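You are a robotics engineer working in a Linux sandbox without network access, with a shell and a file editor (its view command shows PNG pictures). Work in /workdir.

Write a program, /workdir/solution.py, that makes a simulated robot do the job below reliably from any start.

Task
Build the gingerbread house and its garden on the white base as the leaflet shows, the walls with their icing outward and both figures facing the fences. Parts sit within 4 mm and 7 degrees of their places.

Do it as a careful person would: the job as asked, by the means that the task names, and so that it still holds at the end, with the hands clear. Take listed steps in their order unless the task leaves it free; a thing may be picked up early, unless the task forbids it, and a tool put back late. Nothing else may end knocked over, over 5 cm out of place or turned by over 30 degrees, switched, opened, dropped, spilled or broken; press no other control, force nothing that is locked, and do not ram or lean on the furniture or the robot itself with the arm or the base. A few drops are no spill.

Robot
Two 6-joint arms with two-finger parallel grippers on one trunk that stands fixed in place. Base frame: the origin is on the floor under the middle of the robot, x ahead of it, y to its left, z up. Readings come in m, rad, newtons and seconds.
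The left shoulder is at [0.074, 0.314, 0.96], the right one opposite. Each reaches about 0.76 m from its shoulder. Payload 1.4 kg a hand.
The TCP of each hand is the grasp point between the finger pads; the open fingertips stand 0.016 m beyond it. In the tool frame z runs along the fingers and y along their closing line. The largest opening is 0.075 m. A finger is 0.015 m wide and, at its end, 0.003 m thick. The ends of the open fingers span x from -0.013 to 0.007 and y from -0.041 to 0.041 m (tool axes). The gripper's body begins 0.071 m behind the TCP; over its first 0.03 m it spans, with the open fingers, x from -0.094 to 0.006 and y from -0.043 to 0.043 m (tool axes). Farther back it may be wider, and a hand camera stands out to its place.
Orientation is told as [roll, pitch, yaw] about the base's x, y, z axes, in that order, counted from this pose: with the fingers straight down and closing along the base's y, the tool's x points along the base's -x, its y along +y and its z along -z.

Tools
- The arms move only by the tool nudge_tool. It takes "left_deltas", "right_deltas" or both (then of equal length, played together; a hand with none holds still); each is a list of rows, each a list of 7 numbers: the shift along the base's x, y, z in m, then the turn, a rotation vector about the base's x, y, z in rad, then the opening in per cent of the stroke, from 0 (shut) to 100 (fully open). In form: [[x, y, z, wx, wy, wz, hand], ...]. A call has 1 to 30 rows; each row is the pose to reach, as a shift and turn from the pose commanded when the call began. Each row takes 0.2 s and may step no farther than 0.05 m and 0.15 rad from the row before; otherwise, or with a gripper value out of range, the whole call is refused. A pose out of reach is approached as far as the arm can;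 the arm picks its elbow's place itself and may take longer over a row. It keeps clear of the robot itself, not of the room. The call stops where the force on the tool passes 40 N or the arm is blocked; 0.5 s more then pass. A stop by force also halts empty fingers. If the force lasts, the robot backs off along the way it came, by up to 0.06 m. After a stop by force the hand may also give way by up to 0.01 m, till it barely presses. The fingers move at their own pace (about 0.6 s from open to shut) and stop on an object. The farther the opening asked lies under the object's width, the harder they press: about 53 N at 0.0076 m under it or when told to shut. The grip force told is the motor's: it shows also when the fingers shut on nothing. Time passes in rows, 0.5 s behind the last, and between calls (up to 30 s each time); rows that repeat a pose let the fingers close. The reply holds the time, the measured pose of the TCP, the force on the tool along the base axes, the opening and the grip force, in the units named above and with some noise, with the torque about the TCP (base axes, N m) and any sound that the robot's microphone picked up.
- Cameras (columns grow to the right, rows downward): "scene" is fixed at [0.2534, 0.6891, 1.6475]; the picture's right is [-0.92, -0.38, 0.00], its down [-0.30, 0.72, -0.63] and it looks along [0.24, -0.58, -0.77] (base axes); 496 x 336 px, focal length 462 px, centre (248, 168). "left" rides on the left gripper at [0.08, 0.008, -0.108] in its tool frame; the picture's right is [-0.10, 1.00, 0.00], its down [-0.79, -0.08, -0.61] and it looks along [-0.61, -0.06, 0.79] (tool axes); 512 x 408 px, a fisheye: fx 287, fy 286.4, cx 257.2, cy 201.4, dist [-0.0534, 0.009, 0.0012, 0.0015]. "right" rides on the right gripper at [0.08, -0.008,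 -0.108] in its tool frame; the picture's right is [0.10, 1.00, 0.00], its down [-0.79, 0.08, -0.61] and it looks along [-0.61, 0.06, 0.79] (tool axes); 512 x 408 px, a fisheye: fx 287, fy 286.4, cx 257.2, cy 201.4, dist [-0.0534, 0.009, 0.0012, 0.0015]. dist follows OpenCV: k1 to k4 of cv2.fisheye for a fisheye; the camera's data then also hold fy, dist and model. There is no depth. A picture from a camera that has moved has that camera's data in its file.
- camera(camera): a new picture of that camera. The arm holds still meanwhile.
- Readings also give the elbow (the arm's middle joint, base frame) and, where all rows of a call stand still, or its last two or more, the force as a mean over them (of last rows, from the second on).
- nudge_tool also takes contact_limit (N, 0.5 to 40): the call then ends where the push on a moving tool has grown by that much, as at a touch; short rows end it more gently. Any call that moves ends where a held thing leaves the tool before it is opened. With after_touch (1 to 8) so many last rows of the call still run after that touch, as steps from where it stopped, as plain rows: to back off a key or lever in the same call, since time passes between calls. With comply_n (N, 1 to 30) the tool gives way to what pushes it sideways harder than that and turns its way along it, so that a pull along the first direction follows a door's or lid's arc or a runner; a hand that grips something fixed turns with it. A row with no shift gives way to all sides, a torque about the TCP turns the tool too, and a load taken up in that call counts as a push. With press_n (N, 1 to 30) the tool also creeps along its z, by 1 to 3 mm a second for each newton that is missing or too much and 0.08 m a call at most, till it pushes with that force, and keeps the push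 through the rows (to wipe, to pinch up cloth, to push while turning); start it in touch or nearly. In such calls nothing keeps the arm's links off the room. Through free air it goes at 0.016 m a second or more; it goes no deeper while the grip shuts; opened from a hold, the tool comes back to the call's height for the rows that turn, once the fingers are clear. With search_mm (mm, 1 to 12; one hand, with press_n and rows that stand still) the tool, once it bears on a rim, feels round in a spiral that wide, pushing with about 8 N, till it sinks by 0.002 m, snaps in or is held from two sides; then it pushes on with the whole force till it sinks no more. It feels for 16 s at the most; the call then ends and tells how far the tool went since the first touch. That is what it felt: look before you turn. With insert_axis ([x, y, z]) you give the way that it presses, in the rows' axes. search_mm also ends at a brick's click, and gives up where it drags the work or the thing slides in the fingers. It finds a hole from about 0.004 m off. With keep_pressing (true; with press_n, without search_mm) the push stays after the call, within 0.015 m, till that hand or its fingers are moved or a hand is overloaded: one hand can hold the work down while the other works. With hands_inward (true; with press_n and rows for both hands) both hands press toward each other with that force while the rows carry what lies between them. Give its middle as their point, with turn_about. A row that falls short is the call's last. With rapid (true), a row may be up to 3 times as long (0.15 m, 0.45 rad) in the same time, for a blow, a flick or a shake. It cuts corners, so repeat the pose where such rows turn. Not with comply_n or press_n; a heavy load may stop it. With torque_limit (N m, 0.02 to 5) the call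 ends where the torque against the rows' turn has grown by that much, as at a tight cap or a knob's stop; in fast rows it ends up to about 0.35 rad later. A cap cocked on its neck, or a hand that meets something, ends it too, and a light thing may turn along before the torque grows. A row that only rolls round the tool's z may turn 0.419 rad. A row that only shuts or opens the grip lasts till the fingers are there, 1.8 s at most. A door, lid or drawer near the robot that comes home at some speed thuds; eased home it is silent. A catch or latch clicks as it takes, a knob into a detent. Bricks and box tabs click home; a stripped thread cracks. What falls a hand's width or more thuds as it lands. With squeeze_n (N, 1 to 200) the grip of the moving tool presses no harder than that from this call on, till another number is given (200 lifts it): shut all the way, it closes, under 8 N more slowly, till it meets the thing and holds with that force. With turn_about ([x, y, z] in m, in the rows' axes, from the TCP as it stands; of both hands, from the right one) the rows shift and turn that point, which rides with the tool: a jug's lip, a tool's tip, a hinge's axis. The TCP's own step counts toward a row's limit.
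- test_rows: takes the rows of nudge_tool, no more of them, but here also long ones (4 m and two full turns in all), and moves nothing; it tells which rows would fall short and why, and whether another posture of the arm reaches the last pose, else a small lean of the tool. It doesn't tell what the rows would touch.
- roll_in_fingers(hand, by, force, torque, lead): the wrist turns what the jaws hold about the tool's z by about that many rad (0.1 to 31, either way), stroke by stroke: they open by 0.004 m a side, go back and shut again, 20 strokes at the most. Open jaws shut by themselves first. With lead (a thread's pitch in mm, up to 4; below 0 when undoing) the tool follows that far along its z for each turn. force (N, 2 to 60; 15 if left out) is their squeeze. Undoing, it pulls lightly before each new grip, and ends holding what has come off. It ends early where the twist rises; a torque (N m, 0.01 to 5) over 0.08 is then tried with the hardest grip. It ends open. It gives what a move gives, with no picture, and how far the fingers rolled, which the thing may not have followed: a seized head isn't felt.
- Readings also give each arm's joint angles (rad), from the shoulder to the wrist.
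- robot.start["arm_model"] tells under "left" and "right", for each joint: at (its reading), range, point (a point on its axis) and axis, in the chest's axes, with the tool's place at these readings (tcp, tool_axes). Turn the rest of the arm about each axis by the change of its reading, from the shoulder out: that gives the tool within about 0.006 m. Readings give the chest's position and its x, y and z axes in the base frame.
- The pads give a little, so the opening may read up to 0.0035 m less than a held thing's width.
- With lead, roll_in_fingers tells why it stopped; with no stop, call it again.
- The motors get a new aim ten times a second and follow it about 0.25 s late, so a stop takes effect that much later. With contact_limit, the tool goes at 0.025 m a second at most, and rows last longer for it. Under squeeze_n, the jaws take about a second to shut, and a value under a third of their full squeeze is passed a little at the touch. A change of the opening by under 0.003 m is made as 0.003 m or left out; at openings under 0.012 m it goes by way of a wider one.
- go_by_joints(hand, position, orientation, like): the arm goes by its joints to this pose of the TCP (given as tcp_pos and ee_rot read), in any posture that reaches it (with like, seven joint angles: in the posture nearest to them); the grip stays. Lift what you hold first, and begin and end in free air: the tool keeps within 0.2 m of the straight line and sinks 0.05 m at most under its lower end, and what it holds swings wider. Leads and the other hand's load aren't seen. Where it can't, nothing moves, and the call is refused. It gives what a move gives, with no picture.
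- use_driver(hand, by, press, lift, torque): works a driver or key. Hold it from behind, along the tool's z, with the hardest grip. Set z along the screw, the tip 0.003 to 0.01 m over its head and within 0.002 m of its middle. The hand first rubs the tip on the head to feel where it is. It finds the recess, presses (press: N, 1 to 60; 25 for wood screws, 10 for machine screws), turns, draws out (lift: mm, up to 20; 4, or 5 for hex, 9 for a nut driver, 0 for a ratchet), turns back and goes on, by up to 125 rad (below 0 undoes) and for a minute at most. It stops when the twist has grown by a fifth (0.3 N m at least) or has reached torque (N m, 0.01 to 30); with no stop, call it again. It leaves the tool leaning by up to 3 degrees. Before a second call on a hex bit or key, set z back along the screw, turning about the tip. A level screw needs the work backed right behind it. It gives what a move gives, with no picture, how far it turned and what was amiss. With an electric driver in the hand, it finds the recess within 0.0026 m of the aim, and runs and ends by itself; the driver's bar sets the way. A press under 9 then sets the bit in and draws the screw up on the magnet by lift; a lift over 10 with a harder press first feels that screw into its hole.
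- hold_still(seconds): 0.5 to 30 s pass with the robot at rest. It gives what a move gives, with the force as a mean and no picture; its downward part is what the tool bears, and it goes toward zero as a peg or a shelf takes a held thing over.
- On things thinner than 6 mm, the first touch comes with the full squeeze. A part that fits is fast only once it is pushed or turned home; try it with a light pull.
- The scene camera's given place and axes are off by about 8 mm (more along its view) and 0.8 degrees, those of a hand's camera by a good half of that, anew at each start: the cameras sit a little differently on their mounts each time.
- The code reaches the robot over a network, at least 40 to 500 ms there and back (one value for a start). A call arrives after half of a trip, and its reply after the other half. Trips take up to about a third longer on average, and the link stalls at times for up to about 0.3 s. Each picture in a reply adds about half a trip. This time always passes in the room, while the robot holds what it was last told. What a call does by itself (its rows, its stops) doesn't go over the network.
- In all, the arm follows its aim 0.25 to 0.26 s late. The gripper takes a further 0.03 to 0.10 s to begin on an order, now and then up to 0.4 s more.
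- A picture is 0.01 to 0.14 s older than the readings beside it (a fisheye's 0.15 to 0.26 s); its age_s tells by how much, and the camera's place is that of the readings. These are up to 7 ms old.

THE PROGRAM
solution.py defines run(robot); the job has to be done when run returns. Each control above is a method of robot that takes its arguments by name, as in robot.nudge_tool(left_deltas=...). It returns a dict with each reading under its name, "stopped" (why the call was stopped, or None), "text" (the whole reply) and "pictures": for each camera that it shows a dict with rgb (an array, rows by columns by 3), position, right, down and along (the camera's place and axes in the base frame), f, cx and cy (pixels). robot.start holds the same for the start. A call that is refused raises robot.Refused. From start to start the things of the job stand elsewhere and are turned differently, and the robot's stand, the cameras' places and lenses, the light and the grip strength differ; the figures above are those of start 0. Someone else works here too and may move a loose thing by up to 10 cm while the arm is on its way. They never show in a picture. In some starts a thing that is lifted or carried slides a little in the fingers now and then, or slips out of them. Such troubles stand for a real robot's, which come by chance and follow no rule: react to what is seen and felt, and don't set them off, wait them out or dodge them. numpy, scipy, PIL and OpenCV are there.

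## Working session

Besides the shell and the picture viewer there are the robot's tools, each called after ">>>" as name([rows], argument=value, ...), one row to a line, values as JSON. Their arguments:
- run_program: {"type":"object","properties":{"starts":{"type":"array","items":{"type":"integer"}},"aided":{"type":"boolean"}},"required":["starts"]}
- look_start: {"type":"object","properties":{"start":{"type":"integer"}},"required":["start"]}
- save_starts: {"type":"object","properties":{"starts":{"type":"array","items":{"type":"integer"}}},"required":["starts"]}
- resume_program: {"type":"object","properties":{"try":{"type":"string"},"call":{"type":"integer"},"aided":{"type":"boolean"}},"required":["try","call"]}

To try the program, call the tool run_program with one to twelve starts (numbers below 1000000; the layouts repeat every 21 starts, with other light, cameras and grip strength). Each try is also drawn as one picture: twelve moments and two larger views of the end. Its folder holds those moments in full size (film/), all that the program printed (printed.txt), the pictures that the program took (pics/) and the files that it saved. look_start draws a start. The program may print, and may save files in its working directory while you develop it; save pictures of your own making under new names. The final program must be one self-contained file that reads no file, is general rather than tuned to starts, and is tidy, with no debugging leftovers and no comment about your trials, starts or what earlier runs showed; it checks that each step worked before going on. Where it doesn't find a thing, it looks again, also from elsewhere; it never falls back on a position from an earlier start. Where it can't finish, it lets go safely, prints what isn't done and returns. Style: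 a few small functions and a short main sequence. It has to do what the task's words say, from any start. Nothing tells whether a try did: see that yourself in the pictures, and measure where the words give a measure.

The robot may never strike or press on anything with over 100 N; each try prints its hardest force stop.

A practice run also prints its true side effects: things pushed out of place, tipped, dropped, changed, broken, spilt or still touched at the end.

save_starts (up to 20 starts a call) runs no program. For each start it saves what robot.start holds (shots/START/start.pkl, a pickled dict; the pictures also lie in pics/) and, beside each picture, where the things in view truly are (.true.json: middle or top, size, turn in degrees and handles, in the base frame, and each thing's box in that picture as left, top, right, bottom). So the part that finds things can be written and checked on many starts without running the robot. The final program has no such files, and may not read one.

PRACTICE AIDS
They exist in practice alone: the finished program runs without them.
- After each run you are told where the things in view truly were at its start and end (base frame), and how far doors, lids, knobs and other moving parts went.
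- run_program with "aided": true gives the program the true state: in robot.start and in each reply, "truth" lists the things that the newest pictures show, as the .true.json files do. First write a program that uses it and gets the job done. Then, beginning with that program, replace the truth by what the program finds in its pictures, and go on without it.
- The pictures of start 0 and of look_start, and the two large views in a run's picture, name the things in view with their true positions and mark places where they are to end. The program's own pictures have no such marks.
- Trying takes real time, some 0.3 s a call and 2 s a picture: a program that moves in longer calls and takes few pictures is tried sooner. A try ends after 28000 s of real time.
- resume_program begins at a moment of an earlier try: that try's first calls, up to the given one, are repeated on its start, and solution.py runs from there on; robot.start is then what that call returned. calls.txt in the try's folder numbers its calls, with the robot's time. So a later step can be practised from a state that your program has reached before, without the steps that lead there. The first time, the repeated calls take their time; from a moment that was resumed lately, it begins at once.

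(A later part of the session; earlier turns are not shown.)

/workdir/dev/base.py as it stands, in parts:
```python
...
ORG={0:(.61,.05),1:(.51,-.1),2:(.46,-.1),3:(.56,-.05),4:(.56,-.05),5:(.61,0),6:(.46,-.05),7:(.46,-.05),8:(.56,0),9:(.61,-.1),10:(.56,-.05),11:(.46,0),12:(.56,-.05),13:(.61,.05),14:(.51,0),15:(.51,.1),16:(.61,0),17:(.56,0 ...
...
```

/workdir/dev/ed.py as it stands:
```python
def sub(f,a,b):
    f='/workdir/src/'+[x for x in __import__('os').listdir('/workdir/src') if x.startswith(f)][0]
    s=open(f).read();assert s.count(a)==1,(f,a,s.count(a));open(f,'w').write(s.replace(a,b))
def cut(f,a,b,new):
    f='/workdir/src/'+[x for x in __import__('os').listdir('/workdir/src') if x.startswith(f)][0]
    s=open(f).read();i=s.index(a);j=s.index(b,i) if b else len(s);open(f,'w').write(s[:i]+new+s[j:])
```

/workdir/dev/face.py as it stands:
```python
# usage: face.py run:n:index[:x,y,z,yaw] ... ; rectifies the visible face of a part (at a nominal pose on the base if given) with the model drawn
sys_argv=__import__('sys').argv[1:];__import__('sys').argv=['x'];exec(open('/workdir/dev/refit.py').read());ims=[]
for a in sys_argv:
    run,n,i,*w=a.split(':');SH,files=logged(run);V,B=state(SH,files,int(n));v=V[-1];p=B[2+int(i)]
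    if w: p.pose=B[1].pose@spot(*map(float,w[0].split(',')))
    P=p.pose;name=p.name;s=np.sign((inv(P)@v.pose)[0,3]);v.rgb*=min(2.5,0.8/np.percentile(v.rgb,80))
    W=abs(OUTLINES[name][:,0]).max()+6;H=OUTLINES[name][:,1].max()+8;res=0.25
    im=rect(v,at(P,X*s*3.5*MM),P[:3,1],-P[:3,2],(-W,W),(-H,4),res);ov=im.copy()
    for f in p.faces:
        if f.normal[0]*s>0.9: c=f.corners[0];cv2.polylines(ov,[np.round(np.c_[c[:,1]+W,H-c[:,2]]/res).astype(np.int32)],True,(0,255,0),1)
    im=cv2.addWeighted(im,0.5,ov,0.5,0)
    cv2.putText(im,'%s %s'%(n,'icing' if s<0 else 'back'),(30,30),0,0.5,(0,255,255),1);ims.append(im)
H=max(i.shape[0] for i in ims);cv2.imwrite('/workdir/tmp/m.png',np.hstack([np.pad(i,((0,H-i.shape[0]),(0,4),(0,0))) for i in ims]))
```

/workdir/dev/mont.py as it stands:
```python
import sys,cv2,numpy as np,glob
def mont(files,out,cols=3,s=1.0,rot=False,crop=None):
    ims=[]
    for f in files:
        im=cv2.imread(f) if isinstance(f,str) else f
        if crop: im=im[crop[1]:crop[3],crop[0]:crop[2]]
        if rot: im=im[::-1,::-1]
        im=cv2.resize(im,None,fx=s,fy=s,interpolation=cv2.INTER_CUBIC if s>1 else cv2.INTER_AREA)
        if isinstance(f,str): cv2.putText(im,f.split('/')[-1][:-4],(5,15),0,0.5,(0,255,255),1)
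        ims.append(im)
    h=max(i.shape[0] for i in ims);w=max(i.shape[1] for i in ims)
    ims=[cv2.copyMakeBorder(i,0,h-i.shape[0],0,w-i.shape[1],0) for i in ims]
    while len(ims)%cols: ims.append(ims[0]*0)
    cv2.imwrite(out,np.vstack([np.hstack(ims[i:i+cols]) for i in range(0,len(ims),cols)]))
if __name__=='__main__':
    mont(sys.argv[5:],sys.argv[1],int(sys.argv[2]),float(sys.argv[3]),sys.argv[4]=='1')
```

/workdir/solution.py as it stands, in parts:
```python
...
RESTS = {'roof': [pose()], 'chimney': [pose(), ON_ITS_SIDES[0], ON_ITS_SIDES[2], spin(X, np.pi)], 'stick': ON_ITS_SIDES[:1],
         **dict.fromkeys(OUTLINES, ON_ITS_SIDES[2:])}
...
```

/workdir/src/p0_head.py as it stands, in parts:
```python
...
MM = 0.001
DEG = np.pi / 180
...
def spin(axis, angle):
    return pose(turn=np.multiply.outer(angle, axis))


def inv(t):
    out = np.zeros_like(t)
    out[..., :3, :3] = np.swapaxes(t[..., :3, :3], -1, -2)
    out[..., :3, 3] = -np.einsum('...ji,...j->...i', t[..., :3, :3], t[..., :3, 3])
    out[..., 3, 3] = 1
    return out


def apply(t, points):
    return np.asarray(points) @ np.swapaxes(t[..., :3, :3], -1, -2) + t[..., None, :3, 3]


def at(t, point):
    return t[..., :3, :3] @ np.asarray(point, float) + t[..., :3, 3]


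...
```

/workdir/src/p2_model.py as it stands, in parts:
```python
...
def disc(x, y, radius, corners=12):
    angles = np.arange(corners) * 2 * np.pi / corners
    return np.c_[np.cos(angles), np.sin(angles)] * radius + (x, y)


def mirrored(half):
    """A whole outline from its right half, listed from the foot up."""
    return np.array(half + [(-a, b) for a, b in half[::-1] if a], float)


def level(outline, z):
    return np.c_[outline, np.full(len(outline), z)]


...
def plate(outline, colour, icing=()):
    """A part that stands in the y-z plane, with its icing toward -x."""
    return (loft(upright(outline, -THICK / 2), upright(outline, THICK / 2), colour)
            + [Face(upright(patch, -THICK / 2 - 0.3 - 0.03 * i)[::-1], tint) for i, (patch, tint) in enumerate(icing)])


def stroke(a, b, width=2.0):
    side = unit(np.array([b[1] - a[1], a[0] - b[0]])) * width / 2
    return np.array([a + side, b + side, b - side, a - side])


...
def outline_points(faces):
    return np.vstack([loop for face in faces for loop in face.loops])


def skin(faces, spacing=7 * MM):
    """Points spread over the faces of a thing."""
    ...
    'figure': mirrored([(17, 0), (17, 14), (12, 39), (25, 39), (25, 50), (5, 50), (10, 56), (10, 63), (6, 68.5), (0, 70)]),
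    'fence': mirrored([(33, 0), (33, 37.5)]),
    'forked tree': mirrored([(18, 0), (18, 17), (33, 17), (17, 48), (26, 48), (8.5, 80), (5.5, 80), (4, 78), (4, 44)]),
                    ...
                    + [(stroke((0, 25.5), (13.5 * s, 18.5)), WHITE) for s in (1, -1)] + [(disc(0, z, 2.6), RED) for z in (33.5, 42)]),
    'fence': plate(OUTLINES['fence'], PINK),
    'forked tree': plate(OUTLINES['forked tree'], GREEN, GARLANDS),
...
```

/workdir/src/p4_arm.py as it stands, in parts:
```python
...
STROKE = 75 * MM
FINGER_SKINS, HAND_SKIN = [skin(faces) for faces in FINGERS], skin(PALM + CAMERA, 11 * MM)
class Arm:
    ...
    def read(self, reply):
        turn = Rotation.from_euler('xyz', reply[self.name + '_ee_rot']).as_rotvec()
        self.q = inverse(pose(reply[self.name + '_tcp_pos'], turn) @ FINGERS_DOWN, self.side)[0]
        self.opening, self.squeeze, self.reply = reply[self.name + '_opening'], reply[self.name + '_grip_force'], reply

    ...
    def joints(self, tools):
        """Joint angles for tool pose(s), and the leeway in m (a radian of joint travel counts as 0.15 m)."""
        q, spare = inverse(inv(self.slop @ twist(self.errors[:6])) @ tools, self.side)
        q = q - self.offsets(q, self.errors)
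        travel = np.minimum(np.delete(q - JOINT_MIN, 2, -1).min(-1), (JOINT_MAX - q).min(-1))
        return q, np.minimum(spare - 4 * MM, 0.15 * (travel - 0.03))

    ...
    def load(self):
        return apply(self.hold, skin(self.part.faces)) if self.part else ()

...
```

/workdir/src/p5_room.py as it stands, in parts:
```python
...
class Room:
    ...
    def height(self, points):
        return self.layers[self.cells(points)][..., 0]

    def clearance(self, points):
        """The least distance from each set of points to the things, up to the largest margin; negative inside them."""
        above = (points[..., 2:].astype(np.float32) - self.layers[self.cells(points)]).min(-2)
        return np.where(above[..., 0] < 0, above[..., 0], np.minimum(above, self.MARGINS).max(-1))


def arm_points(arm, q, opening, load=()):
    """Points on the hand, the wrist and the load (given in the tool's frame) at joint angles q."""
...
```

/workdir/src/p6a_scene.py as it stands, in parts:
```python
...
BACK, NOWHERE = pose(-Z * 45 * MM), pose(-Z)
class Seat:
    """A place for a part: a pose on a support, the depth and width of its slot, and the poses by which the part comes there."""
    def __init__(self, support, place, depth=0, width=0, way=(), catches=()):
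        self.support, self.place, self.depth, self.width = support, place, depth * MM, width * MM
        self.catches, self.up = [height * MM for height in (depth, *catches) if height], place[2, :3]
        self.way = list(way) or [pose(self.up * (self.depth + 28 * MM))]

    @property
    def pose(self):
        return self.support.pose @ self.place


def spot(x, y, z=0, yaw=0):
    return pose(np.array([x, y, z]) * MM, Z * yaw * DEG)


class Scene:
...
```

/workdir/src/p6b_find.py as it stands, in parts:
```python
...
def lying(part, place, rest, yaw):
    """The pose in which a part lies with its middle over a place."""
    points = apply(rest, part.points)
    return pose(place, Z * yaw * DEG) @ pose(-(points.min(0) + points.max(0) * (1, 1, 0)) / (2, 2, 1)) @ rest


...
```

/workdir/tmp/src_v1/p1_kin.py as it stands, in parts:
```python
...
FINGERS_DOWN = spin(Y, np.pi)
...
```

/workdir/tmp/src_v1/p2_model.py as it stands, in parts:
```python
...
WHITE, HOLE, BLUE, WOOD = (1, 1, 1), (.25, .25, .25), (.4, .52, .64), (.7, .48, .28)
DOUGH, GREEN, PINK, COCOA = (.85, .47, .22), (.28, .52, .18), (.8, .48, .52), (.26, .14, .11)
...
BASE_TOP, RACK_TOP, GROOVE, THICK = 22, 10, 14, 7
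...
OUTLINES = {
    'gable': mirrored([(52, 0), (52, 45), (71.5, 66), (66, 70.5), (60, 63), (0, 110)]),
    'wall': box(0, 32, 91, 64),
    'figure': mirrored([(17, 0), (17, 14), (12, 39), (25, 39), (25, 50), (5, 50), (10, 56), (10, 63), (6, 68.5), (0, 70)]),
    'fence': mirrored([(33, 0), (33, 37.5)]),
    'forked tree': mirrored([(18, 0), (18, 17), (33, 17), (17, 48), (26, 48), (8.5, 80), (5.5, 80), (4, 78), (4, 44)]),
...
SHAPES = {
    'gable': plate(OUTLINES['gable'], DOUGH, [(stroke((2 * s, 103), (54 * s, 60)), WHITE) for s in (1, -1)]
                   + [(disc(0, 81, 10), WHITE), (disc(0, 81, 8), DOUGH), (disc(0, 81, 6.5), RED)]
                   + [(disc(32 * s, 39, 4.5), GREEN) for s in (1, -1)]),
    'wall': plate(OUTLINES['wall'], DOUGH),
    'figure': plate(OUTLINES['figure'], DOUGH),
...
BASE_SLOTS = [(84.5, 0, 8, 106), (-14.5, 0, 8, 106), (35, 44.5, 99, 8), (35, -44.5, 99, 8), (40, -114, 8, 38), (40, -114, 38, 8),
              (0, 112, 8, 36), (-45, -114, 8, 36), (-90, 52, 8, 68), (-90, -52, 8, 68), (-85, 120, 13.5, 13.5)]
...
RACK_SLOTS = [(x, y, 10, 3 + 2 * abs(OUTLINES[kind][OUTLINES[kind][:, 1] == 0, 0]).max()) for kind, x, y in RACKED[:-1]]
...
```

```bash
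cd /workdir; python3 - <<'E'
exec(open('dev/ed.py').read())
sub('p2',"'fence': mirrored([(33, 0), (33, 37.5)]),","'fence': mirrored([(33, 0), (33, 34), (26.4, 40), (19.8, 34), (13.2, 40), (6.6, 34), (0, 40)]),")
sub('p2',"plate(OUTLINES['fence'], PINK),","plate(OUTLINES['fence'], PINK, [(stroke((-30, z), (30, z), 1.6), WHITE) for z in (21.5, 30)]),")
E
grep -n -A14 '^\[[0-9]*\] fence' runs/028_start14/out.txt | cut -c1-150 | grep -E 'fence|rest|placed|hold' | head; grep placed runs/028_start14/out.txt | tail -2 | cut -c1-170; grep -h -o '"name": "wafer fence"[^}]*' shots/0/pics/000_scene.true.json | head -1; python3 -c "
import json
d=json.load(open('shots/0/pics/000_scene.true.json'));d=d.get('things',d) if isinstance(d,dict) else d
for t in d: print(t['name'],t['size'],t['yaw'])"
```

```text
182:[273] fence [ 0.  0. 28.] l c3.4 tilt  0 camdn lean 0/0 open 27/27 to [-90.  52.]
184-[276]   rest 0.47 [ 0.   0.7 -0.1] [-0.   1.6 -0. ] | est-true [ 9.2  1.3 -1.3] yaw 0.4 tilt 2/0
189-[285]   hold 0.39 4.5 N [ 0.8 -1.5 -0. ] [ 0.6 -0.1 -0.2] | est-true [ 8.5  2.7 -1.3] yaw 1.1 tilt 1/1
192-[288]   hold 0.60 4.1 N [ 0.7 -3.3 -0.3] [-1.3 -0.1 -0.2] | est-true [ 8.4  1.1 -2. ] yaw 0.4 tilt 2/0
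196-[291]   hold 0.52 4.3 N [ 0.2 -3.7 -0.1] [-1.7 -0.1 -0.1] | est-true [ 7.6  1.4 -1.1] yaw 1.1 tilt 0/2
[136]   placed 0.64 [ 0.4 -0.7 -0.5] [ 0.2 -0.9  0.1] | est-true [ 9.8  1.2 -0.5] yaw 0.6 tilt 1/0
[200]   placed 0.68 [ 0.  -0.3 -0.2] [-0.5  0.2  0. ] | est-true [10.2  0.6 -0.2] yaw 0.4 tilt 0/0
"name": "wafer fence", "centre": [0.43, 0.105, 0.772], "size": [0.066, 0.007, 0.04], "yaw": -90.0, "tilt": 0, "foot_top_z": [0.752, 0.792], "box": [272, 187, 285, 216]
gingerbread gable [0.143, 0.007, 0.11] -90.0
gingerbread wall [0.091, 0.007, 0.064] -90.0
gingerbread roof panel [0.076, 0.13, 0.024] 96.0
gingerbread figure [0.05, 0.007, 0.07] -90.0
wafer fence [0.066, 0.007, 0.04] -90.0
gingerbread gable [0.143, 0.007, 0.11] -90.0
gingerbread wall [0.091, 0.007, 0.064] -90.0
gingerbread roof panel [0.076, 0.13, 0.024] -44.0
gingerbread figure [0.05, 0.007, 0.07] -90.0
wafer fence [0.066, 0.007, 0.04] -90.0
chocolate chimney [0.03, 0.026, 0.04] 18.0
forked tree half [0.066, 0.007, 0.08] -90.0
pointed tree half [0.066, 0.007, 0.094] -90.0
peppermint stick [0.012, 0.012, 0.07] -90.0
```

```bash
cd /workdir; python3 dev/face.py 028_14:276:6 028_14:303:7; sed -n 197,215p runs/028_start14/out.txt | cut -c1-100
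```

```text
[291]   seen [-0.7  1.  20.1] [-0.4 -0.  -0.1] 
[292]   down [-0.4 -0.4 10.9] [-0.8 -0.3 -0.1] 
[294]   look [458 538] [609 843]  
[294]   hold 0.48 4.3 N [ 0.1 -4.1 -0.1] [-2.1  0.  -0.1] | est-true [ 8.   0.5 -2. ] yaw 1.1 tilt 1
[294]   seen [-0.2 -0.3 11.2] [-1.3 -0.4 -0.1] 
[295] STOPPED stopped in row 1 (left hand): the held thing left the tool; the commanded pose is now 
[295] TROUBLE the left arm was stopped: stopped in row 1 (left hand): the held thing left the tool; 
[295] END real 1117 cpu 60Traceback (most recent call last):
  File "/workdir/dev/face.py", line 4, in <module>
    run,n,i,*w=a.split(':');SH,files=logged(run);V,B=state(SH,files,int(n));v=V[-1];p=B[2+int(i)]
                                                     ~~~~~^^^^^^^^^^^^^^^^^
  File "<string>", line 13, in state
IndexError: list index out of range
```

View /workdir/tmp/m.png

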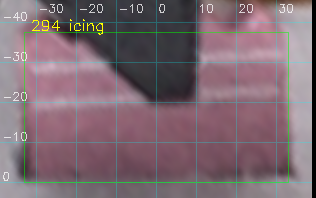

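```bash
cd /workdir; python3 dev/face.py 028_14:276:6 028_14:276:7 028_14:294:7
```

```text
(no output)
```

View /workdir/tmp/m.png

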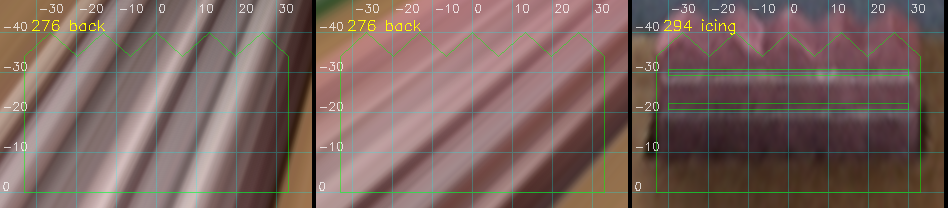

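```bash
cd /workdir; cat > src/p7_plan.py <<'E'


# ---------------------------------------------------------------- choosing arm, grip and stops

PAD = 8 * MM
LEANS = np.array([0] + [a * s for a in range(3, 34, 3) for s in (1, -1)]) * DEG
Grips = collections.namedtuple('Grips', 'tools widths costs')
Stance = collections.namedtuple('Stance', 'seat lean cage opening')
Leg = collections.namedtuple('Leg', 'cost part arm grip width source target')


def tool_on(point, yaw, tilt):
    """The tool's pose with the pads' middle at a point, closing at a yaw from the x axis and tilted about that line."""
    return spot(*point, yaw) @ spin(X, tilt * DEG) @ FINGERS_DOWN @ spin(Z, np.pi / 2) @ pose(-Z * PAD)


def grips(kind, points, widths, most=80):
    """Ways to hold a part, from points with their costs, yaws with the part's width there, and the greatest tilt."""
    found, outline, step = [], outline_points(SHAPES[kind]), 10 if len(points) * len(widths) > 4 else 5
    for (point, cost), (yaw, width), tilt in itertools.product(points, widths.items(), range(-most, most + 1, step)):
        tool = tool_on(point, yaw, tilt)
        x, _, z = apply(inv(tool), outline).T
        low = apply(tool, np.vstack([HAND_SKIN, *FINGER_SKINS]))[:, 2].min() < (THICK + 1.5) * MM
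        if ((z > -55 * MM) | (x > 15 * MM) & (z > -85 * MM)).all() and not (kind == 'roof' and low):
            found.append((tool, width * MM, cost + 0.6 * (tilt / 60) ** 2 + 0.1 * tool[2, 0]))
    return Grips(*map(np.array, zip(*found)))


BY_FACES = {0: THICK, 180: THICK}
GRIPS = {
    'gable': grips('gable', [((0, 0, 80), 0), ((0, 0, 94), 0.3), ((0, 30, 70), 0.3), ((0, -30, 70), 0.3)], BY_FACES),
    'wall': grips('wall', [((0, y, 52), abs(y) / 60) for y in (0, 16, -16, 32, -32)], BY_FACES),
    'figure': grips('figure', [((0, 0, 45), 0)], BY_FACES),
    'fence': grips('fence', [((0, 0, 28), 0)], BY_FACES),
    'forked tree': grips('forked tree', [((0, 12, 54), 0), ((0, -12, 54), 0), ((0, 0, 36), 0.3)], BY_FACES),
    'pointed tree': grips('pointed tree', [((0, y * s, z), cost) for y, z, cost in ((18, 53, 0), (21, 26, 0.5)) for s in (1, -1)], BY_FACES),
    'stick': grips('stick', [((0, 0, 52), 0)], dict.fromkeys(range(0, 360, 20), 12), 60),
    'roof': grips('roof', [((0, 0, 18.5), 0)], dict.fromkeys(range(0, 360, 15), 19), 50),
    'chimney': grips('chimney', [((0, 0, 25), 0)], {0: 26, 90: 30, 180: 26, 270: 30}, 175),
}


def sunk(seat, lean):
    """How high above its seat a leaning plate comes to rest in the slot."""
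    reach = (seat.width - THICK * MM * np.cos(lean)) / np.tan(max(abs(lean), 1e-3)) - THICK * MM / 2 * np.sin(abs(lean)) + 1 * MM
    return max(0, seat.depth - reach) if lean else 0


def cages(arm, part, seat, tools, lean):
    """For each grip, the least leaning pose within reach whose open fingers stand on both sides of the upright plate, and that opening."""
    found, openings, points = np.zeros_like(tools), np.full(len(tools), np.inf), skin(part.faces)
    for more in np.radians([20, 16, 12, 8, 4, 0]):
        pivots = pose(at(tools, Z * PAD))
        leaning = pivots @ spin(Y, lean + np.sign(lean) * more) @ inv(pivots) @ tools
        x, y, z = np.moveaxis(apply(inv(leaning), points), -1, 0)
        between = (z < 18 * MM) & (x < 10 * MM) & (x > 1.2 * z - 28 * MM)
        low, high = np.where(between, y, 1).min(1), np.where(between, y, -1).max(1)
        leaning = leaning @ pose(np.outer((low + high) / 2, Y))
        good = (arm.joints(seat.pose @ leaning)[1] > 1 * MM) & (high - low < STROKE - 20 * MM)
        found[good], openings[good] = leaning[good], (high - low)[good] + 18 * MM
    return found, openings


def stances(arm, room, part, seat, holds):
    """For each of the grips, what it costs to hold the part at this seat, and how it is best done."""
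    tools, widths, _ = holds
    costs, best = np.full(len(tools), np.inf), [None] * len(tools)
    for lean in LEANS if part.name in OUTLINES and 0 < seat.depth <= GROOVE * MM else [0]:
        toll = (lean / (9 * DEG)) ** 2 + 0.3 * bool(lean)
        path = seat.pose @ np.array([seat.above(sunk(seat, lean))] + seat.way)[:, None] @ spin(Y, lean) @ tools
        q, leeway = arm.joints(path)
        k = np.nonzero((leeway.min(0) > 1 * MM) & (costs > toll + 0.2))[0]
        cage, opening = cages(arm, part, seat, tools[k], lean) if lean and len(k) else (tools[k], widths[k] + 20 * MM)
        k, cage, opening = (values[opening < 1] for values in (k, cage, opening))
        if not len(k):
            continue
        free, spare = arm.joints(seat.pose @ np.array([cage, cage @ BACK]))
        clear = np.minimum(room.clearance(arm_points(arm, q[:, k], widths[k])).min(0), room.clearance(arm_points(arm, free, opening)).min(0))
        spare = np.minimum(spare.min(0), leeway.min(0)[k])
        cost = toll + np.interp(clear / MM, (1.9, 2, 4, 6, 10), (1e3, 4, 1.5, 0.5, 0)) + np.interp(spare / MM, (0, 0.1, 4, 12), (1e3, 1, 0.4, 0))
        for i in np.nonzero(cost < np.minimum(costs[k], 100))[0]:
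            costs[k[i]], best[k[i]] = cost[i], Stance(seat, lean, cage[i], opening[i])
    return costs, best


def free_slots(scene, room, part):
    """Seats in the empty slots of the base and the racks that the part fits into."""
    foot, points = np.ptp(part.points[part.points[:, 2] < 1 * MM], axis=0) / MM, skin(part.faces)
    seats = [Seat(support, spot(x, y, z, yaw + 90 * (dx > dy)), depth, min(dx, dy))
             for support, slots, z, depth in ((scene.base, BASE_SLOTS, BASE_TOP - GROOVE, GROOVE), (scene.board, RACK_SLOTS, 0, RACK_TOP))
             for x, y, dx, dy in slots for yaw in (0, 180) if 0 < min(dx, dy) - foot[0] < 4 and max(dx, dy) > foot[1] + 1]
    return [seat for seat in seats if room.clearance(apply(seat.pose, points[points[:, 2] > seat.depth + 10 * MM])) > 5 * MM]


def free_places(scene, room, part):
    """Seats on some roomy level places of the board and the base, well apart."""
    seats, taken, radius = [], [], np.linalg.norm(np.ptp(part.points, axis=0)[:2]) / 2 + 12 * MM
    patch = np.vstack([level(disc(0, 0, radius * share, 24), 0) for share in (0.3, 0.6, 0.8, 1)])
    for x, y in sorted(itertools.product(range(-130, 101, 10), range(-290, 291, 10)), key=lambda xy: np.hypot(xy[0] + 60, 0.3 * xy[1])):
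        for support, z in ((scene.board, 0), (scene.base, BASE_TOP)):
            place = at(support.pose, np.array([x, y, z]) * MM)
            if abs(room.height(place + patch) - place[2]).max() < 1 * MM and all(np.linalg.norm(place - other) > 0.12 for other in taken):
                taken.append(place)
                seats += [Seat(support, lying(part, np.array([x, y, z]) * MM, rest, yaw)) for rest in RESTS[part.name][:3] for yaw in range(0, 360, 60)]
    return seats


def plan(scene, part, goals):
    """The first leg of the cheapest way to bring a part to one of the goals, setting it down on the way to change the grip if that pays."""
    room, holds, known = scene.room(part), GRIPS[part.name], {}

    def leg(source, target):
        legs = []
        for arm in scene.arms:
            for seat in (source, target):
                if (arm, seat) not in known:
                    known[arm, seat] = stances(arm, room, part, seat, holds)
            costs = known[arm, source][0] + known[arm, target][0] + holds.costs
            k = costs.argmin()
            legs.append(Leg(costs[k] + 3, part, arm, holds.tools[k], holds.widths[k], known[arm, source][1][k], known[arm, target][1][k]))
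        return cheapest(legs)

    best = cheapest(leg(part.seat, goal) for goal in goals)
    for stop in (free_slots if part.name in OUTLINES else free_places)(scene, room, part) if best.cost > 7 else ():
        first = leg(part.seat, stop)
        if first.cost + 3 < best.cost:
            best = cheapest([best, first._replace(cost=first.cost + cheapest(leg(stop, goal) for goal in goals).cost)])
    return best


def cheapest(legs):
    return min(legs, key=lambda leg: leg.cost)
E
python3 - <<'E'
exec(open('/workdir/dev/ed.py').read())
sub('p6a',"""        self.way = list(way) or [pose(self.up * (self.depth + 28 * MM))]
""","""        self.way = list(way) or [self.above(self.depth + 28 * MM)]

    def above(self, height):
        return pose(self.up * height)
""")
E
cat > src/p9_main.py <<'E'


# ---------------------------------------------------------------- the job

def leaflet(base):
    """The leaflet's steps in their order: the kind of part, and the seats that would do for it."""
    def slot(x, y, yaws=(0, 180), depth=GROOVE, **more):
        return [Seat(base, spot(x, y, BASE_TOP - GROOVE, yaw), depth, 8, **more) for yaw in yaws]

    def on_top(place):
        return [Seat(base, place @ spot(0, 0, 0, yaw)) for yaw in (0, 180)]

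    under_hooks = [[spot(12, 0, 80, turn), spot(12, 0, 22, turn), spot(0, 0, 24)] for turn in (28, -28)]
    return [('gable', slot(84.5, 0, [180])), ('gable', slot(-14.5, 0, [0])),
            *[('wall', [seat for way in under_hooks for seat in slot(35, 44.5 * side, [-90 * side], way=way)]) for side in (-1, 1)],
            *[('roof', on_top(spot(35, 30 * side, 94.5) @ spin(X, -side * 38.07 * DEG))) for side in (1, -1)],
            ('chimney', on_top(spot(35, 0, 115.2))),
            ('forked tree', slot(40, -114)), ('pointed tree', slot(40, -114, (90, -90), 80, way=[spot(0, 0, 100)], catches=(44, GROOVE))),
            ('figure', slot(-45, -114, [0])), ('figure', slot(0, 112, [0])),
            ('stick', slot(-85, 120, range(0, 360, 90))), ('fence', slot(-90, 52)), ('fence', slot(-90, -52))]
E
cat > tmp/t2.py <<'E'
exec(open('/workdir/dev/base.py').read())
def desc(l):
    g=l.grip;return '%s:%s%.1f t%d %s%s'%(l.part.name[:3],l.arm.name[0],l.cost,np.degrees(np.arccos(-g[2,2])),'L%d/%d'%(round(l.source.lean/DEG),round(l.target.lean/DEG)) if l.source.lean or l.target.lean else '','' if l.target.seat in goals else '>%s'%(l.target.seat.place[:2,3]*1e3).round())
class R: pass
def loose_of(s):
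    T={}
    for f in glob.glob(f'/workdir/shots/{s}/pics/*.true.json'):
        d=json.load(open(f));d=d.get('things',d) if isinstance(d,dict) else d
        for t in d: T[t['name'],tuple(np.round(t['centre'],3))]=t
    return [t for t in T.values() if 'roof' in t['name']]+[t for t in T.values() if 'chim' in t['name']]
for s in map(int,sys.argv[1:]):
    r=R();r.start=pickle.load(open(f'/workdir/shots/{s}/start.pkl','rb'));S=Scene(r);K=pose((*ORG[s],.752));S.board.pose=K;S.base.pose=pose(-X*(0.042 if ORG[s][0]>.575 else 0))@K
    for p in S.parts[:11]: p.pose=p.seat.pose
    for p,t in zip(S.parts[11:],loose_of(s)):
        c=np.array(t['centre']);rest=pose() if t['tilt']<45 else RESTS['chimney'][1 if s==2 else 2]
        if s==0 and p.name=='chimney': c[:2]=at(K,(-.12,-.25,0))[:2]
        p.pose=lying(p,np.r_[c[:2],.752 if t['tilt']<45 else .74],rest,{2:18+90,12:0,15:-63}[s] if t['tilt']>45 else t['yaw']+90);p.seat=Seat(S.board,inv(K)@p.pose)
    out=[];done=[];t0=time.time()
    for kind,goals in leaflet(S.base):
        C=[p for p in S.parts if p.name==kind and p not in done]
        for _ in range(3):
            l=cheapest(plan(S,p,goals) for p in C)
            if l.cost==np.inf: out.append('FAIL '+kind);l.part.seat=goals[0];l.part.pose=goals[0].pose;break
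            out.append(desc(l));C=[l.part];l.part.seat=l.target.seat;l.part.pose=l.part.seat.pose
            if l.part.seat in goals: break
        done.append(l.part)
    print(s,ORG[s],'%.0fs'%(time.time()-t0),' '.join(out),flush=True)
E
export OMP_NUM_THREADS=1 OPENBLAS_NUM_THREADS=1; (python3 tmp/t2.py 0 1 2 3 5 6 9 > tmp/a.txt 2>&1 &  python3 tmp/t2.py 11 12 13 15 16 19 > tmp/b.txt 2>&1; wait); cat tmp/a.txt tmp/b.txt
```

```text
0 (0.61, 0.05) 28s gab:l11.4 t20 L-15/18 gab:l10.4 t29 L-21/-6 wal:l5.7 t39  wal:l5.2 t39 L-6/-3 FAIL roof FAIL roof chi:r7.0 t34 >[-70.   0.] chi:l3.4 t39  for:r4.4 t50 L0/-6 poi:r7.2 t39  fig:l6.6 t20 L0/-15 fig:l3.1 t20  sti:r3.2 t39  fen:l3.7 t0  fen:l4.2 t15 
1 (0.51, -0.1) 35s gab:l7.9 t0 >[ 20. 245.] gab:r4.4 t59 L0/3 gab:l3.9 t50 L-3/0 wal:l6.9 t0 >[-90. 245.] wal:r3.9 t29 L3/0 wal:r5.3 t39 L-3/-3 roo:r3.3 t39  roo:r3.1 t20  chi:r3.9 t24  for:r3.0 t9  poi:r7.2 t39  fig:r3.0 t9  fig:l3.1 t24  sti:r3.0 t9  fen:r3.4 t4  fen:r3.4 t0 
2 (0.46, -0.1) 35s gab:l6.3 t9 >[ 20. 245.] gab:r3.3 t50  gab:l3.2 t29  wal:l6.2 t0 >[-90. 245.] wal:r3.2 t20  wal:r4.1 t29 L-3/0 roo:r3.3 t39  roo:r3.0 t9  chi:r14.9 t130 >[  30. -270.] chi:r4.3 t59  for:r3.0 t9  poi:r7.0 t9  fig:r3.0 t9  fig:l3.0 t20  sti:r3.0 t9  fen:l3.4 t0  fen:r3.4 t0 
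3 (0.56, -0.05) 38s gab:l13.4 t20 L-15/21 gab:l6.1 t50 L-12/0 wal:l10.1 t9 >[-90. 245.] wal:r7.1 t39 L12/-3 wal:l8.4 t29 L-3/-18 FAIL roof roo:r3.2 t29  chi:r10.0 t39 >[ -20. -110.] chi:r4.9 t39  for:r4.1 t20 L0/6 poi:r7.5 t39  fig:r3.1 t29  fig:l3.1 t24  sti:r3.1 t29  fen:l3.6 t9  fen:r3.4 t0 
5 (0.61, 0) 35s gab:l14.0 t20 L-18/21 gab:l10.4 t39 L-21/-3 FAIL wall wal:l5.0 t39 L-3/-3 FAIL roof roo:r3.6 t39  chi:r8.1 t4 >[ -60. -230.] chi:r4.6 t45  for:r4.4 t20 L0/9 poi:r7.2 t39  fig:r5.3 t39 L-9/0 fig:l3.1 t24  sti:r3.2 t39  fen:l3.8 t4  fen:r3.8 t4 
6 (0.46, -0.05) 28s gab:l5.3 t29 L-9/0 gab:l3.1 t29  wal:l4.7 t39 L0/-3 wal:l4.2 t20  roo:r3.3 t39  roo:r3.1 t20  chi:r3.1 t20  for:r3.0 t9  poi:r7.1 t9  fig:r3.0 t15  fig:l3.0 t20  sti:r3.0 t9  fen:l3.4 t0  fen:r3.4 t0 
9 (0.61, -0.1) 36s gab:l17.2 t59 L-9/-3>[-14.   0.] gab:r11.0 t9 L-9/21 gab:l10.0 t59 L-21/0 wal:l10.2 t9 >[-90. 245.] wal:r7.2 t39 L12/-3 wal:l10.5 t29 >[-90. 245.] wal:r7.2 t39 L-12/-3 FAIL roof roo:r3.6 t39  chi:r3.6 t34  for:r4.4 t9 L0/-9 poi:r7.2 t39  fig:r3.1 t34  fig:l3.3 t39  sti:r3.0 t20  fen:r3.8 t4  fen:r3.7 t0 
11 (0.46, 0) 27s gab:l3.3 t29  gab:l3.0 t9  wal:l3.4 t29  wal:l3.0 t20  FAIL roof roo:r3.0 t9  chi:l3.5 t34  for:r3.0 t9  poi:l7.4 t50  fig:r3.1 t24  fig:l3.0 t4  sti:r3.0 t20  fen:l3.4 t0  fen:r3.4 t0 
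12 (0.56, -0.05) 37s gab:l13.4 t20 L-15/21 gab:l6.1 t50 L-12/0 wal:l10.1 t9 >[-90. 245.] wal:r7.1 t39 L12/-3 wal:l8.4 t29 L-3/-18 FAIL roof roo:r3.3 t39  FAIL chimney for:r4.1 t20 L0/6 poi:r7.5 t39  fig:r3.1 t29  fig:l3.1 t24  sti:r3.1 t29  fen:l3.6 t9  fen:r3.4 t0 
13 (0.61, 0.05) 28s gab:l11.4 t20 L-15/18 gab:l10.4 t29 L-21/-6 wal:l5.7 t39  wal:l5.2 t39 L-6/-3 FAIL roof FAIL roof chi:r6.5 t34 >[-70.   0.] chi:l3.4 t39  for:r4.4 t50 L0/-6 poi:r7.2 t39  fig:l6.6 t20 L0/-15 fig:l3.1 t20  sti:r3.2 t39  fen:l3.7 t0  fen:l4.2 t15 
15 (0.51, 0.1) 28s gab:l4.1 t39 L0/6 gab:l4.0 t9 L-6/0 wal:l3.4 t29  wal:l3.0 t20  roo:l3.3 t39  roo:r3.2 t29  FAIL chimney for:r3.3 t39  poi:l7.2 t39  fig:l3.4 t9 L0/-3 fig:l3.0 t4  sti:l3.2 t39  fen:l3.4 t0  fen:l3.4 t4 
16 (0.61, 0) 35s gab:l14.0 t20 L-18/21 gab:l10.4 t39 L-21/-3 FAIL wall wal:l5.0 t39 L-3/-3 FAIL roof FAIL roof chi:r7.0 t29 >[-70.   0.] chi:r3.5 t50  for:r4.4 t20 L0/9 poi:r7.2 t39  fig:r5.3 t39 L-9/0 fig:l3.1 t24  sti:r3.2 t39  fen:l3.8 t4  fen:r3.8 t4 
19 (0.51, -0.1) 36s gab:l7.9 t0 >[ 20. 245.] gab:r4.4 t59 L0/3 gab:l3.9 t50 L-3/0 wal:l6.9 t0 >[-90. 245.] wal:r3.9 t29 L3/0 wal:r5.3 t39 L-3/-3 roo:r3.3 t39  roo:r3.1 t20  chi:r4.1 t45  for:r3.0 t9  poi:r7.2 t39  fig:r3.0 t9  fig:l3.1 t24  sti:r3.0 t9  fen:r3.4 t4  fen:r3.4 t0 
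```

```bash
cd /workdir; sed '/^for s in map/,$d' tmp/t2.py > dev/pl.py; cat >> dev/pl.py <<'E'
def setup(s,pull=None):
    r=R();r.start=pickle.load(open(f'/workdir/shots/{s}/start.pkl','rb'));S=Scene(r);K=pose((*ORG[s],.752));S.board.pose=K
    S.base.pose=pose(pull if pull is not None else -X*(0.042 if ORG[s][0]>.54 else 0))@K
    for p in S.parts[:11]: p.pose=p.seat.pose
    for p,t in zip(S.parts[11:],loose_of(s)):
        c=np.array(t['centre']);rest=pose() if t['tilt']<45 else RESTS['chimney'][1 if s==2 else 2]
        if s in(0,10) and p.name=='chimney': c[:2]=at(K,(-.13,-.25,0))[:2]
        p.pose=lying(p,np.r_[c[:2],.752 if t['tilt']<45 else .74],rest,{2:18+90,12:0,15:-63}[s] if t['tilt']>45 else t['yaw']+90);p.seat=Seat(S.board,inv(K)@p.pose)
    return S
E
cat > tmp/t3.py <<'E'
exec(open('/workdir/dev/pl.py').read())
for pull in((-.042,0,0),(-.042,.012,0),(-.042,-.012,0)):
    S=setup(5,np.array(pull));L=leaflet(S.base)
    for i in(0,1): S.parts[i].seat=L[i][1][0];S.parts[i].pose=L[i][1][0].pose
    p=S.parts[2];room=S.room(p);G=GRIPS['wall']
    def show(arm,seat,tag):
        c,b=stances(arm,room,p,seat,G);k=np.argsort(c)[:7];print(tag,arm.name,(c<99).sum(),[(int(at(G.tools[i],Z*PAD)[1]*1e3),int(np.degrees(np.arcsin(G.tools[i][1,2]))),'dn' if G.tools[i][2,0]<0 else 'up',round(c[i],1),round(b[i].lean/DEG)) for i in k if c[i]<99])
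    print(pull)
    for arm in S.arms:
        for g in L[2][1]: show(arm,g,'right wall')
        show(arm,S.parts[3].seat,'rack -90');show(arm,Seat(S.board,spot(-90,245,0,180),10,10),'rack -90 turned')
E
python3 tmp/t3.py | sed 's/np.float64//g'
```

```text
(-0.042, 0, 0)
right wall left 0 []
right wall left 0 []
rack -90 left 82 [(0, -10, 'dn', (5.8), -18), (0, 0, 'dn', (5.8), -18), (16, -10, 'dn', (5.8), -18), (16, 0, 'dn', (5.8), -18), (32, -10, 'dn', (5.8), -18), (32, 0, 'dn', (5.8), -18), (-16, -10, 'dn', (5.8), -18)]
rack -90 turned left 82 [(0, 10, 'dn', (5.8), 18), (0, 0, 'dn', (5.8), 18), (16, 10, 'dn', (5.8), 18), (16, 0, 'dn', (5.8), 18), (32, 10, 'dn', (5.8), 18), (32, 0, 'dn', (5.8), 18), (-16, 10, 'dn', (5.8), 18)]
right wall right 6 [(-16, -40, 'dn', (0.9), -3), (-32, -50, 'dn', (2.2), -6), (0, -40, 'dn', (3.6), -12), (-16, -50, 'dn', (5.8), -18), (0, -50, 'dn', (11.4), -24), (16, -40, 'dn', (17.7), -33)]
right wall right 12 [(-16, -40, 'dn', (2.1), -12), (-32, -50, 'dn', (2.4), -6), (0, -29, 'dn', (3.1), -15), (-16, -29, 'dn', (3.5), -15), (0, -40, 'dn', (3.6), -12), (-32, -40, 'dn', (3.8), -12), (16, -19, 'dn', (4.9), -18)]
rack -90 right 3 [(-32, 50, 'dn', (7.2), -21), (-16, 50, 'dn', (8.1), -21), (-32, 40, 'dn', (10.8), -24)]
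rack -90 turned right 3 [(16, -50, 'dn', (7.4), 21), (32, -50, 'dn', (8.7), 18), (32, -40, 'dn', (9.3), 24)]
(-0.042, 0.012, 0)
right wall left 1 [(-32, -40, 'dn', (8.6), 18)]
right wall left 0 []
rack -90 left 81 [(0, -10, 'dn', (5.8), -18), (0, 0, 'dn', (5.8), -18), (16, -10, 'dn', (5.8), -18), (16, 0, 'dn', (5.8), -18), (32, -10, 'dn', (5.8), -18), (32, 0, 'dn', (5.8), -18), (-16, -10, 'dn', (5.8), -18)]
rack -90 turned left 82 [(0, 10, 'dn', (5.8), 18), (0, 0, 'dn', (5.8), 18), (16, 10, 'dn', (5.8), 18), (16, 0, 'dn', (5.8), 18), (32, 10, 'dn', (5.8), 18), (32, 0, 'dn', (5.8), 18), (-16, 10, 'dn', (5.8), 18)]
right wall right 6 [(-16, -40, 'dn', (1.1), -3), (-32, -50, 'dn', (2.2), -6), (0, -40, 'dn', (3.6), -12), (-16, -50, 'dn', (5.8), -18), (0, -50, 'dn', (11.4), -24), (16, -40, 'dn', (17.7), -33)]
right wall right 12 [(-16, -40, 'dn', (2.2), -12), (-32, -50, 'dn', (2.8), -9), (0, -29, 'dn', (3.3), -15), (0, -40, 'dn', (3.6), -12), (-32, -40, 'dn', (4.3), -12), (-16, -29, 'dn', (4.3), -18), (16, -19, 'dn', (5.2), -18)]
rack -90 right 3 [(-32, 50, 'dn', (7.2), -21), (-16, 50, 'dn', (8.1), -21), (-32, 40, 'dn', (10.8), -24)]
rack -90 turned right 3 [(32, -50, 'dn', (8.7), 18), (32, -40, 'dn', (9.3), 24), (16, -50, 'dn', (9.9), 21)]
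(-0.042, -0.012, 0)
right wall left 0 []
right wall left 0 []
rack -90 left 82 [(0, -10, 'dn', (5.8), -18), (0, 0, 'dn', (5.8), -18), (16, -10, 'dn', (5.8), -18), (16, 0, 'dn', (5.8), -18), (32, -10, 'dn', (5.8), -18), (32, 0, 'dn', (5.8), -18), (-16, -10, 'dn', (5.8), -18)]
rack -90 turned left 82 [(0, 10, 'dn', (5.8), 18), (0, 0, 'dn', (5.8), 18), (16, 10, 'dn', (5.8), 18), (16, 0, 'dn', (5.8), 18), (32, 10, 'dn', (5.8), 18), (32, 0, 'dn', (5.8), 18), (-16, 10, 'dn', (5.8), 18)]
right wall right 7 [(-16, -40, 'dn', (0.9), -3), (-32, -50, 'dn', (2.2), -6), (0, -40, 'dn', (3.6), -12), (-32, -40, 'dn', (3.9), -3), (-16, -50, 'dn', (5.8), -18), (0, -50, 'dn', (11.4), -24), (16, -40, 'dn', (17.7), -33)]
right wall right 12 [(-16, -40, 'dn', (1.9), -9), (-32, -50, 'dn', (2.2), -6), (0, -29, 'dn', (2.4), -12), (-16, -29, 'dn', (3.2), -15), (-32, -40, 'dn', (3.6), -12), (0, -40, 'dn', (3.6), -12), (16, -19, 'dn', (4.4), -15)]
rack -90 right 3 [(-32, 50, 'dn', (7.2), -21), (-16, 50, 'dn', (8.1), -21), (-32, 40, 'dn', (10.8), -24)]
rack -90 turned right 3 [(32, -50, 'dn', (7.3), 21), (16, -50, 'dn', (7.4), 21), (32, -40, 'dn', (9.3), 24)]
```

```bash
cd /workdir; ls runs/029_start32 | head -20; grep -rIl -i -E 'dent|crush|broke|snap|crack' runs --include=*.txt | head -20; grep -rIh -i -E 'dent|crush|broke|snap|crack' runs --include=*.txt | cut -c1-260 | sort | uniq -c | sort -rn | head; ls *.md *.txt 2>/dev/null; ls runs | tr '\n' ' '
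```

```text
R.pkl
calls.txt
film
film.png
log.pkl
out.txt
pics
printed.txt
solution.py
runs/009_start3/printed.txt
runs/010_start3/printed.txt
runs/010_start14/printed.txt
runs/009_start14/printed.txt
      4     A.follow([q],speed=1.4);A.snap('cal');n+=1
002_start1 003_start11 004_start11 005_start11 006_start11 007_start11 007_start3 008_start3 009_start14 009_start3 010_start14 010_start3 011_start3 012_start14 012_start3 013_start11 013_start14 013_start3 014_start11 015_start11 016_start11 017_start11 018_start11 018_start6 018_start7 019_start11 019_start14 019_start3 020_start11 021_start11 021_start3 022_start11 023_start11 024_start11 024_start2 024_start6 025_start6 026_start111 026_start32 026_start48 026_start65 026_start91 027_start32 027_start53 027_start74 028_start11 028_start14 028_start3 029_start32 029_start53 029_start74 030_start0 030_start12 030_start2 030_start6 
```

```bash
cd /workdir; cat > tmp/t3.py <<'E'
exec(open('/workdir/dev/pl.py').read())
for s in(2,12,15):
    S=setup(s);L=leaflet(S.base);p=S.parts[13];G=GRIPS['chimney'];arm=S.arms[1];room=S.room(p,*S.parts[11:])
    print(s,'z axis',p.pose[:3,2].round(2),'up in part',p.pose[2,:3].round(),p.middle*1e3)
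    for turn in(-40,-20,0,20,40):
        P=pose(p.middle)@spin(Z,turn*DEG)@pose(-p.middle)@p.pose
        T=P@G.tools;q,lee=arm.joints(T);k=np.nonzero((lee>0)&(T[:,2,2]<-0.1)&(abs(T[:,2,1])<.3))[0]
        if not len(k): print(turn,'none',lee[(T[:,2,2]<-0.1)&(abs(T[:,2,1])<.3)].max());continue
        c=room.clearance(arm_points(arm,q[k],G.widths[k]+.02))
        print(turn,' '.join('%d%s:%.0f/%.0f'%(np.degrees(np.arccos(-T[i,2,2])),'dn' if T[i,2,0]<0 else 'up',lee[i]*1e3,x*1e3) for i,x in zip(k,c)))
E
python3 tmp/t3.py; python3 dev/show.py 030_12 2 2 46r 48r
```

```text
2 z axis [0.9 0.3 0. ] up in part [0. 1. 0.] [ 635. -233.  755.]
-40 80dn:58/-103 75dn:83/-93 70dn:109/-81 65dn:123/-69 60dn:117/-57 55dn:105/-45 50dn:91/-32 45dn:75/-19 40dn:59/-6 35dn:41/-5 29dn:23/-36 25dn:5/-68
-20 80dn:37/-103 75dn:61/-93 70dn:85/-81 65dn:110/-69 60dn:136/-57 55dn:124/-45 50dn:108/-32 45dn:91/-19 40dn:73/-6 35dn:53/6 30dn:32/0 25dn:11/-27
0 80dn:39/-103 75dn:62/-93 70dn:87/-71 65dn:112/-47 60dn:135/-35 55dn:122/-23 50dn:107/-10 45dn:90/2 40dn:72/2 35dn:52/0 29dn:32/-29 25dn:11/-61
20 80dn:62/-81 75dn:88/-71 70dn:110/-59 65dn:116/-47 60dn:113/-35 55dn:101/-23 50dn:87/-10 45dn:72/-3 40dn:56/-4 35dn:39/-19 30dn:21/-50 25dn:3/-75
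40 80dn:41/-81 75dn:48/-71 70dn:57/-59 65dn:67/-47 60dn:67/-35 55dn:58/-23 50dn:48/-10 45dn:37/-10 40dn:26/-10 35dn:14/-19 29dn:2/-36
12 z axis [1. 0. 0.] up in part [-1.  0.  0.] [ 734. -185.  753.]
-40 none -0.003110482961429902
-20 80dn:38/-105 75dn:36/-95 70dn:30/-83 65dn:22/-71 60dn:12/-59
0 80dn:61/-105 75dn:58/-95 70dn:52/-83 65dn:43/-71 60dn:32/-59 55dn:19/-47 50dn:3/-34
20 80dn:61/-83 75dn:58/-73 70dn:52/-61 65dn:43/-49 60dn:32/-37 55dn:18/-25 50dn:3/-12
40 80dn:37/-83 75dn:35/-73 70dn:29/-61 65dn:21/-49 60dn:11/-37
15 z axis [ 0.5 -0.9  0. ] up in part [-1.  0.  0.] [685. -91. 753.]
-40 none -0.0017289874611945387
-20 none -0.11093560355322207
0 none -0.11832645290885857
20 none -0.014253243576697546
40 80dn:40/-105 75dn:37/-95 70dn:32/-83 65dn:24/-71 60dn:14/-59 55dn:3/-47
```

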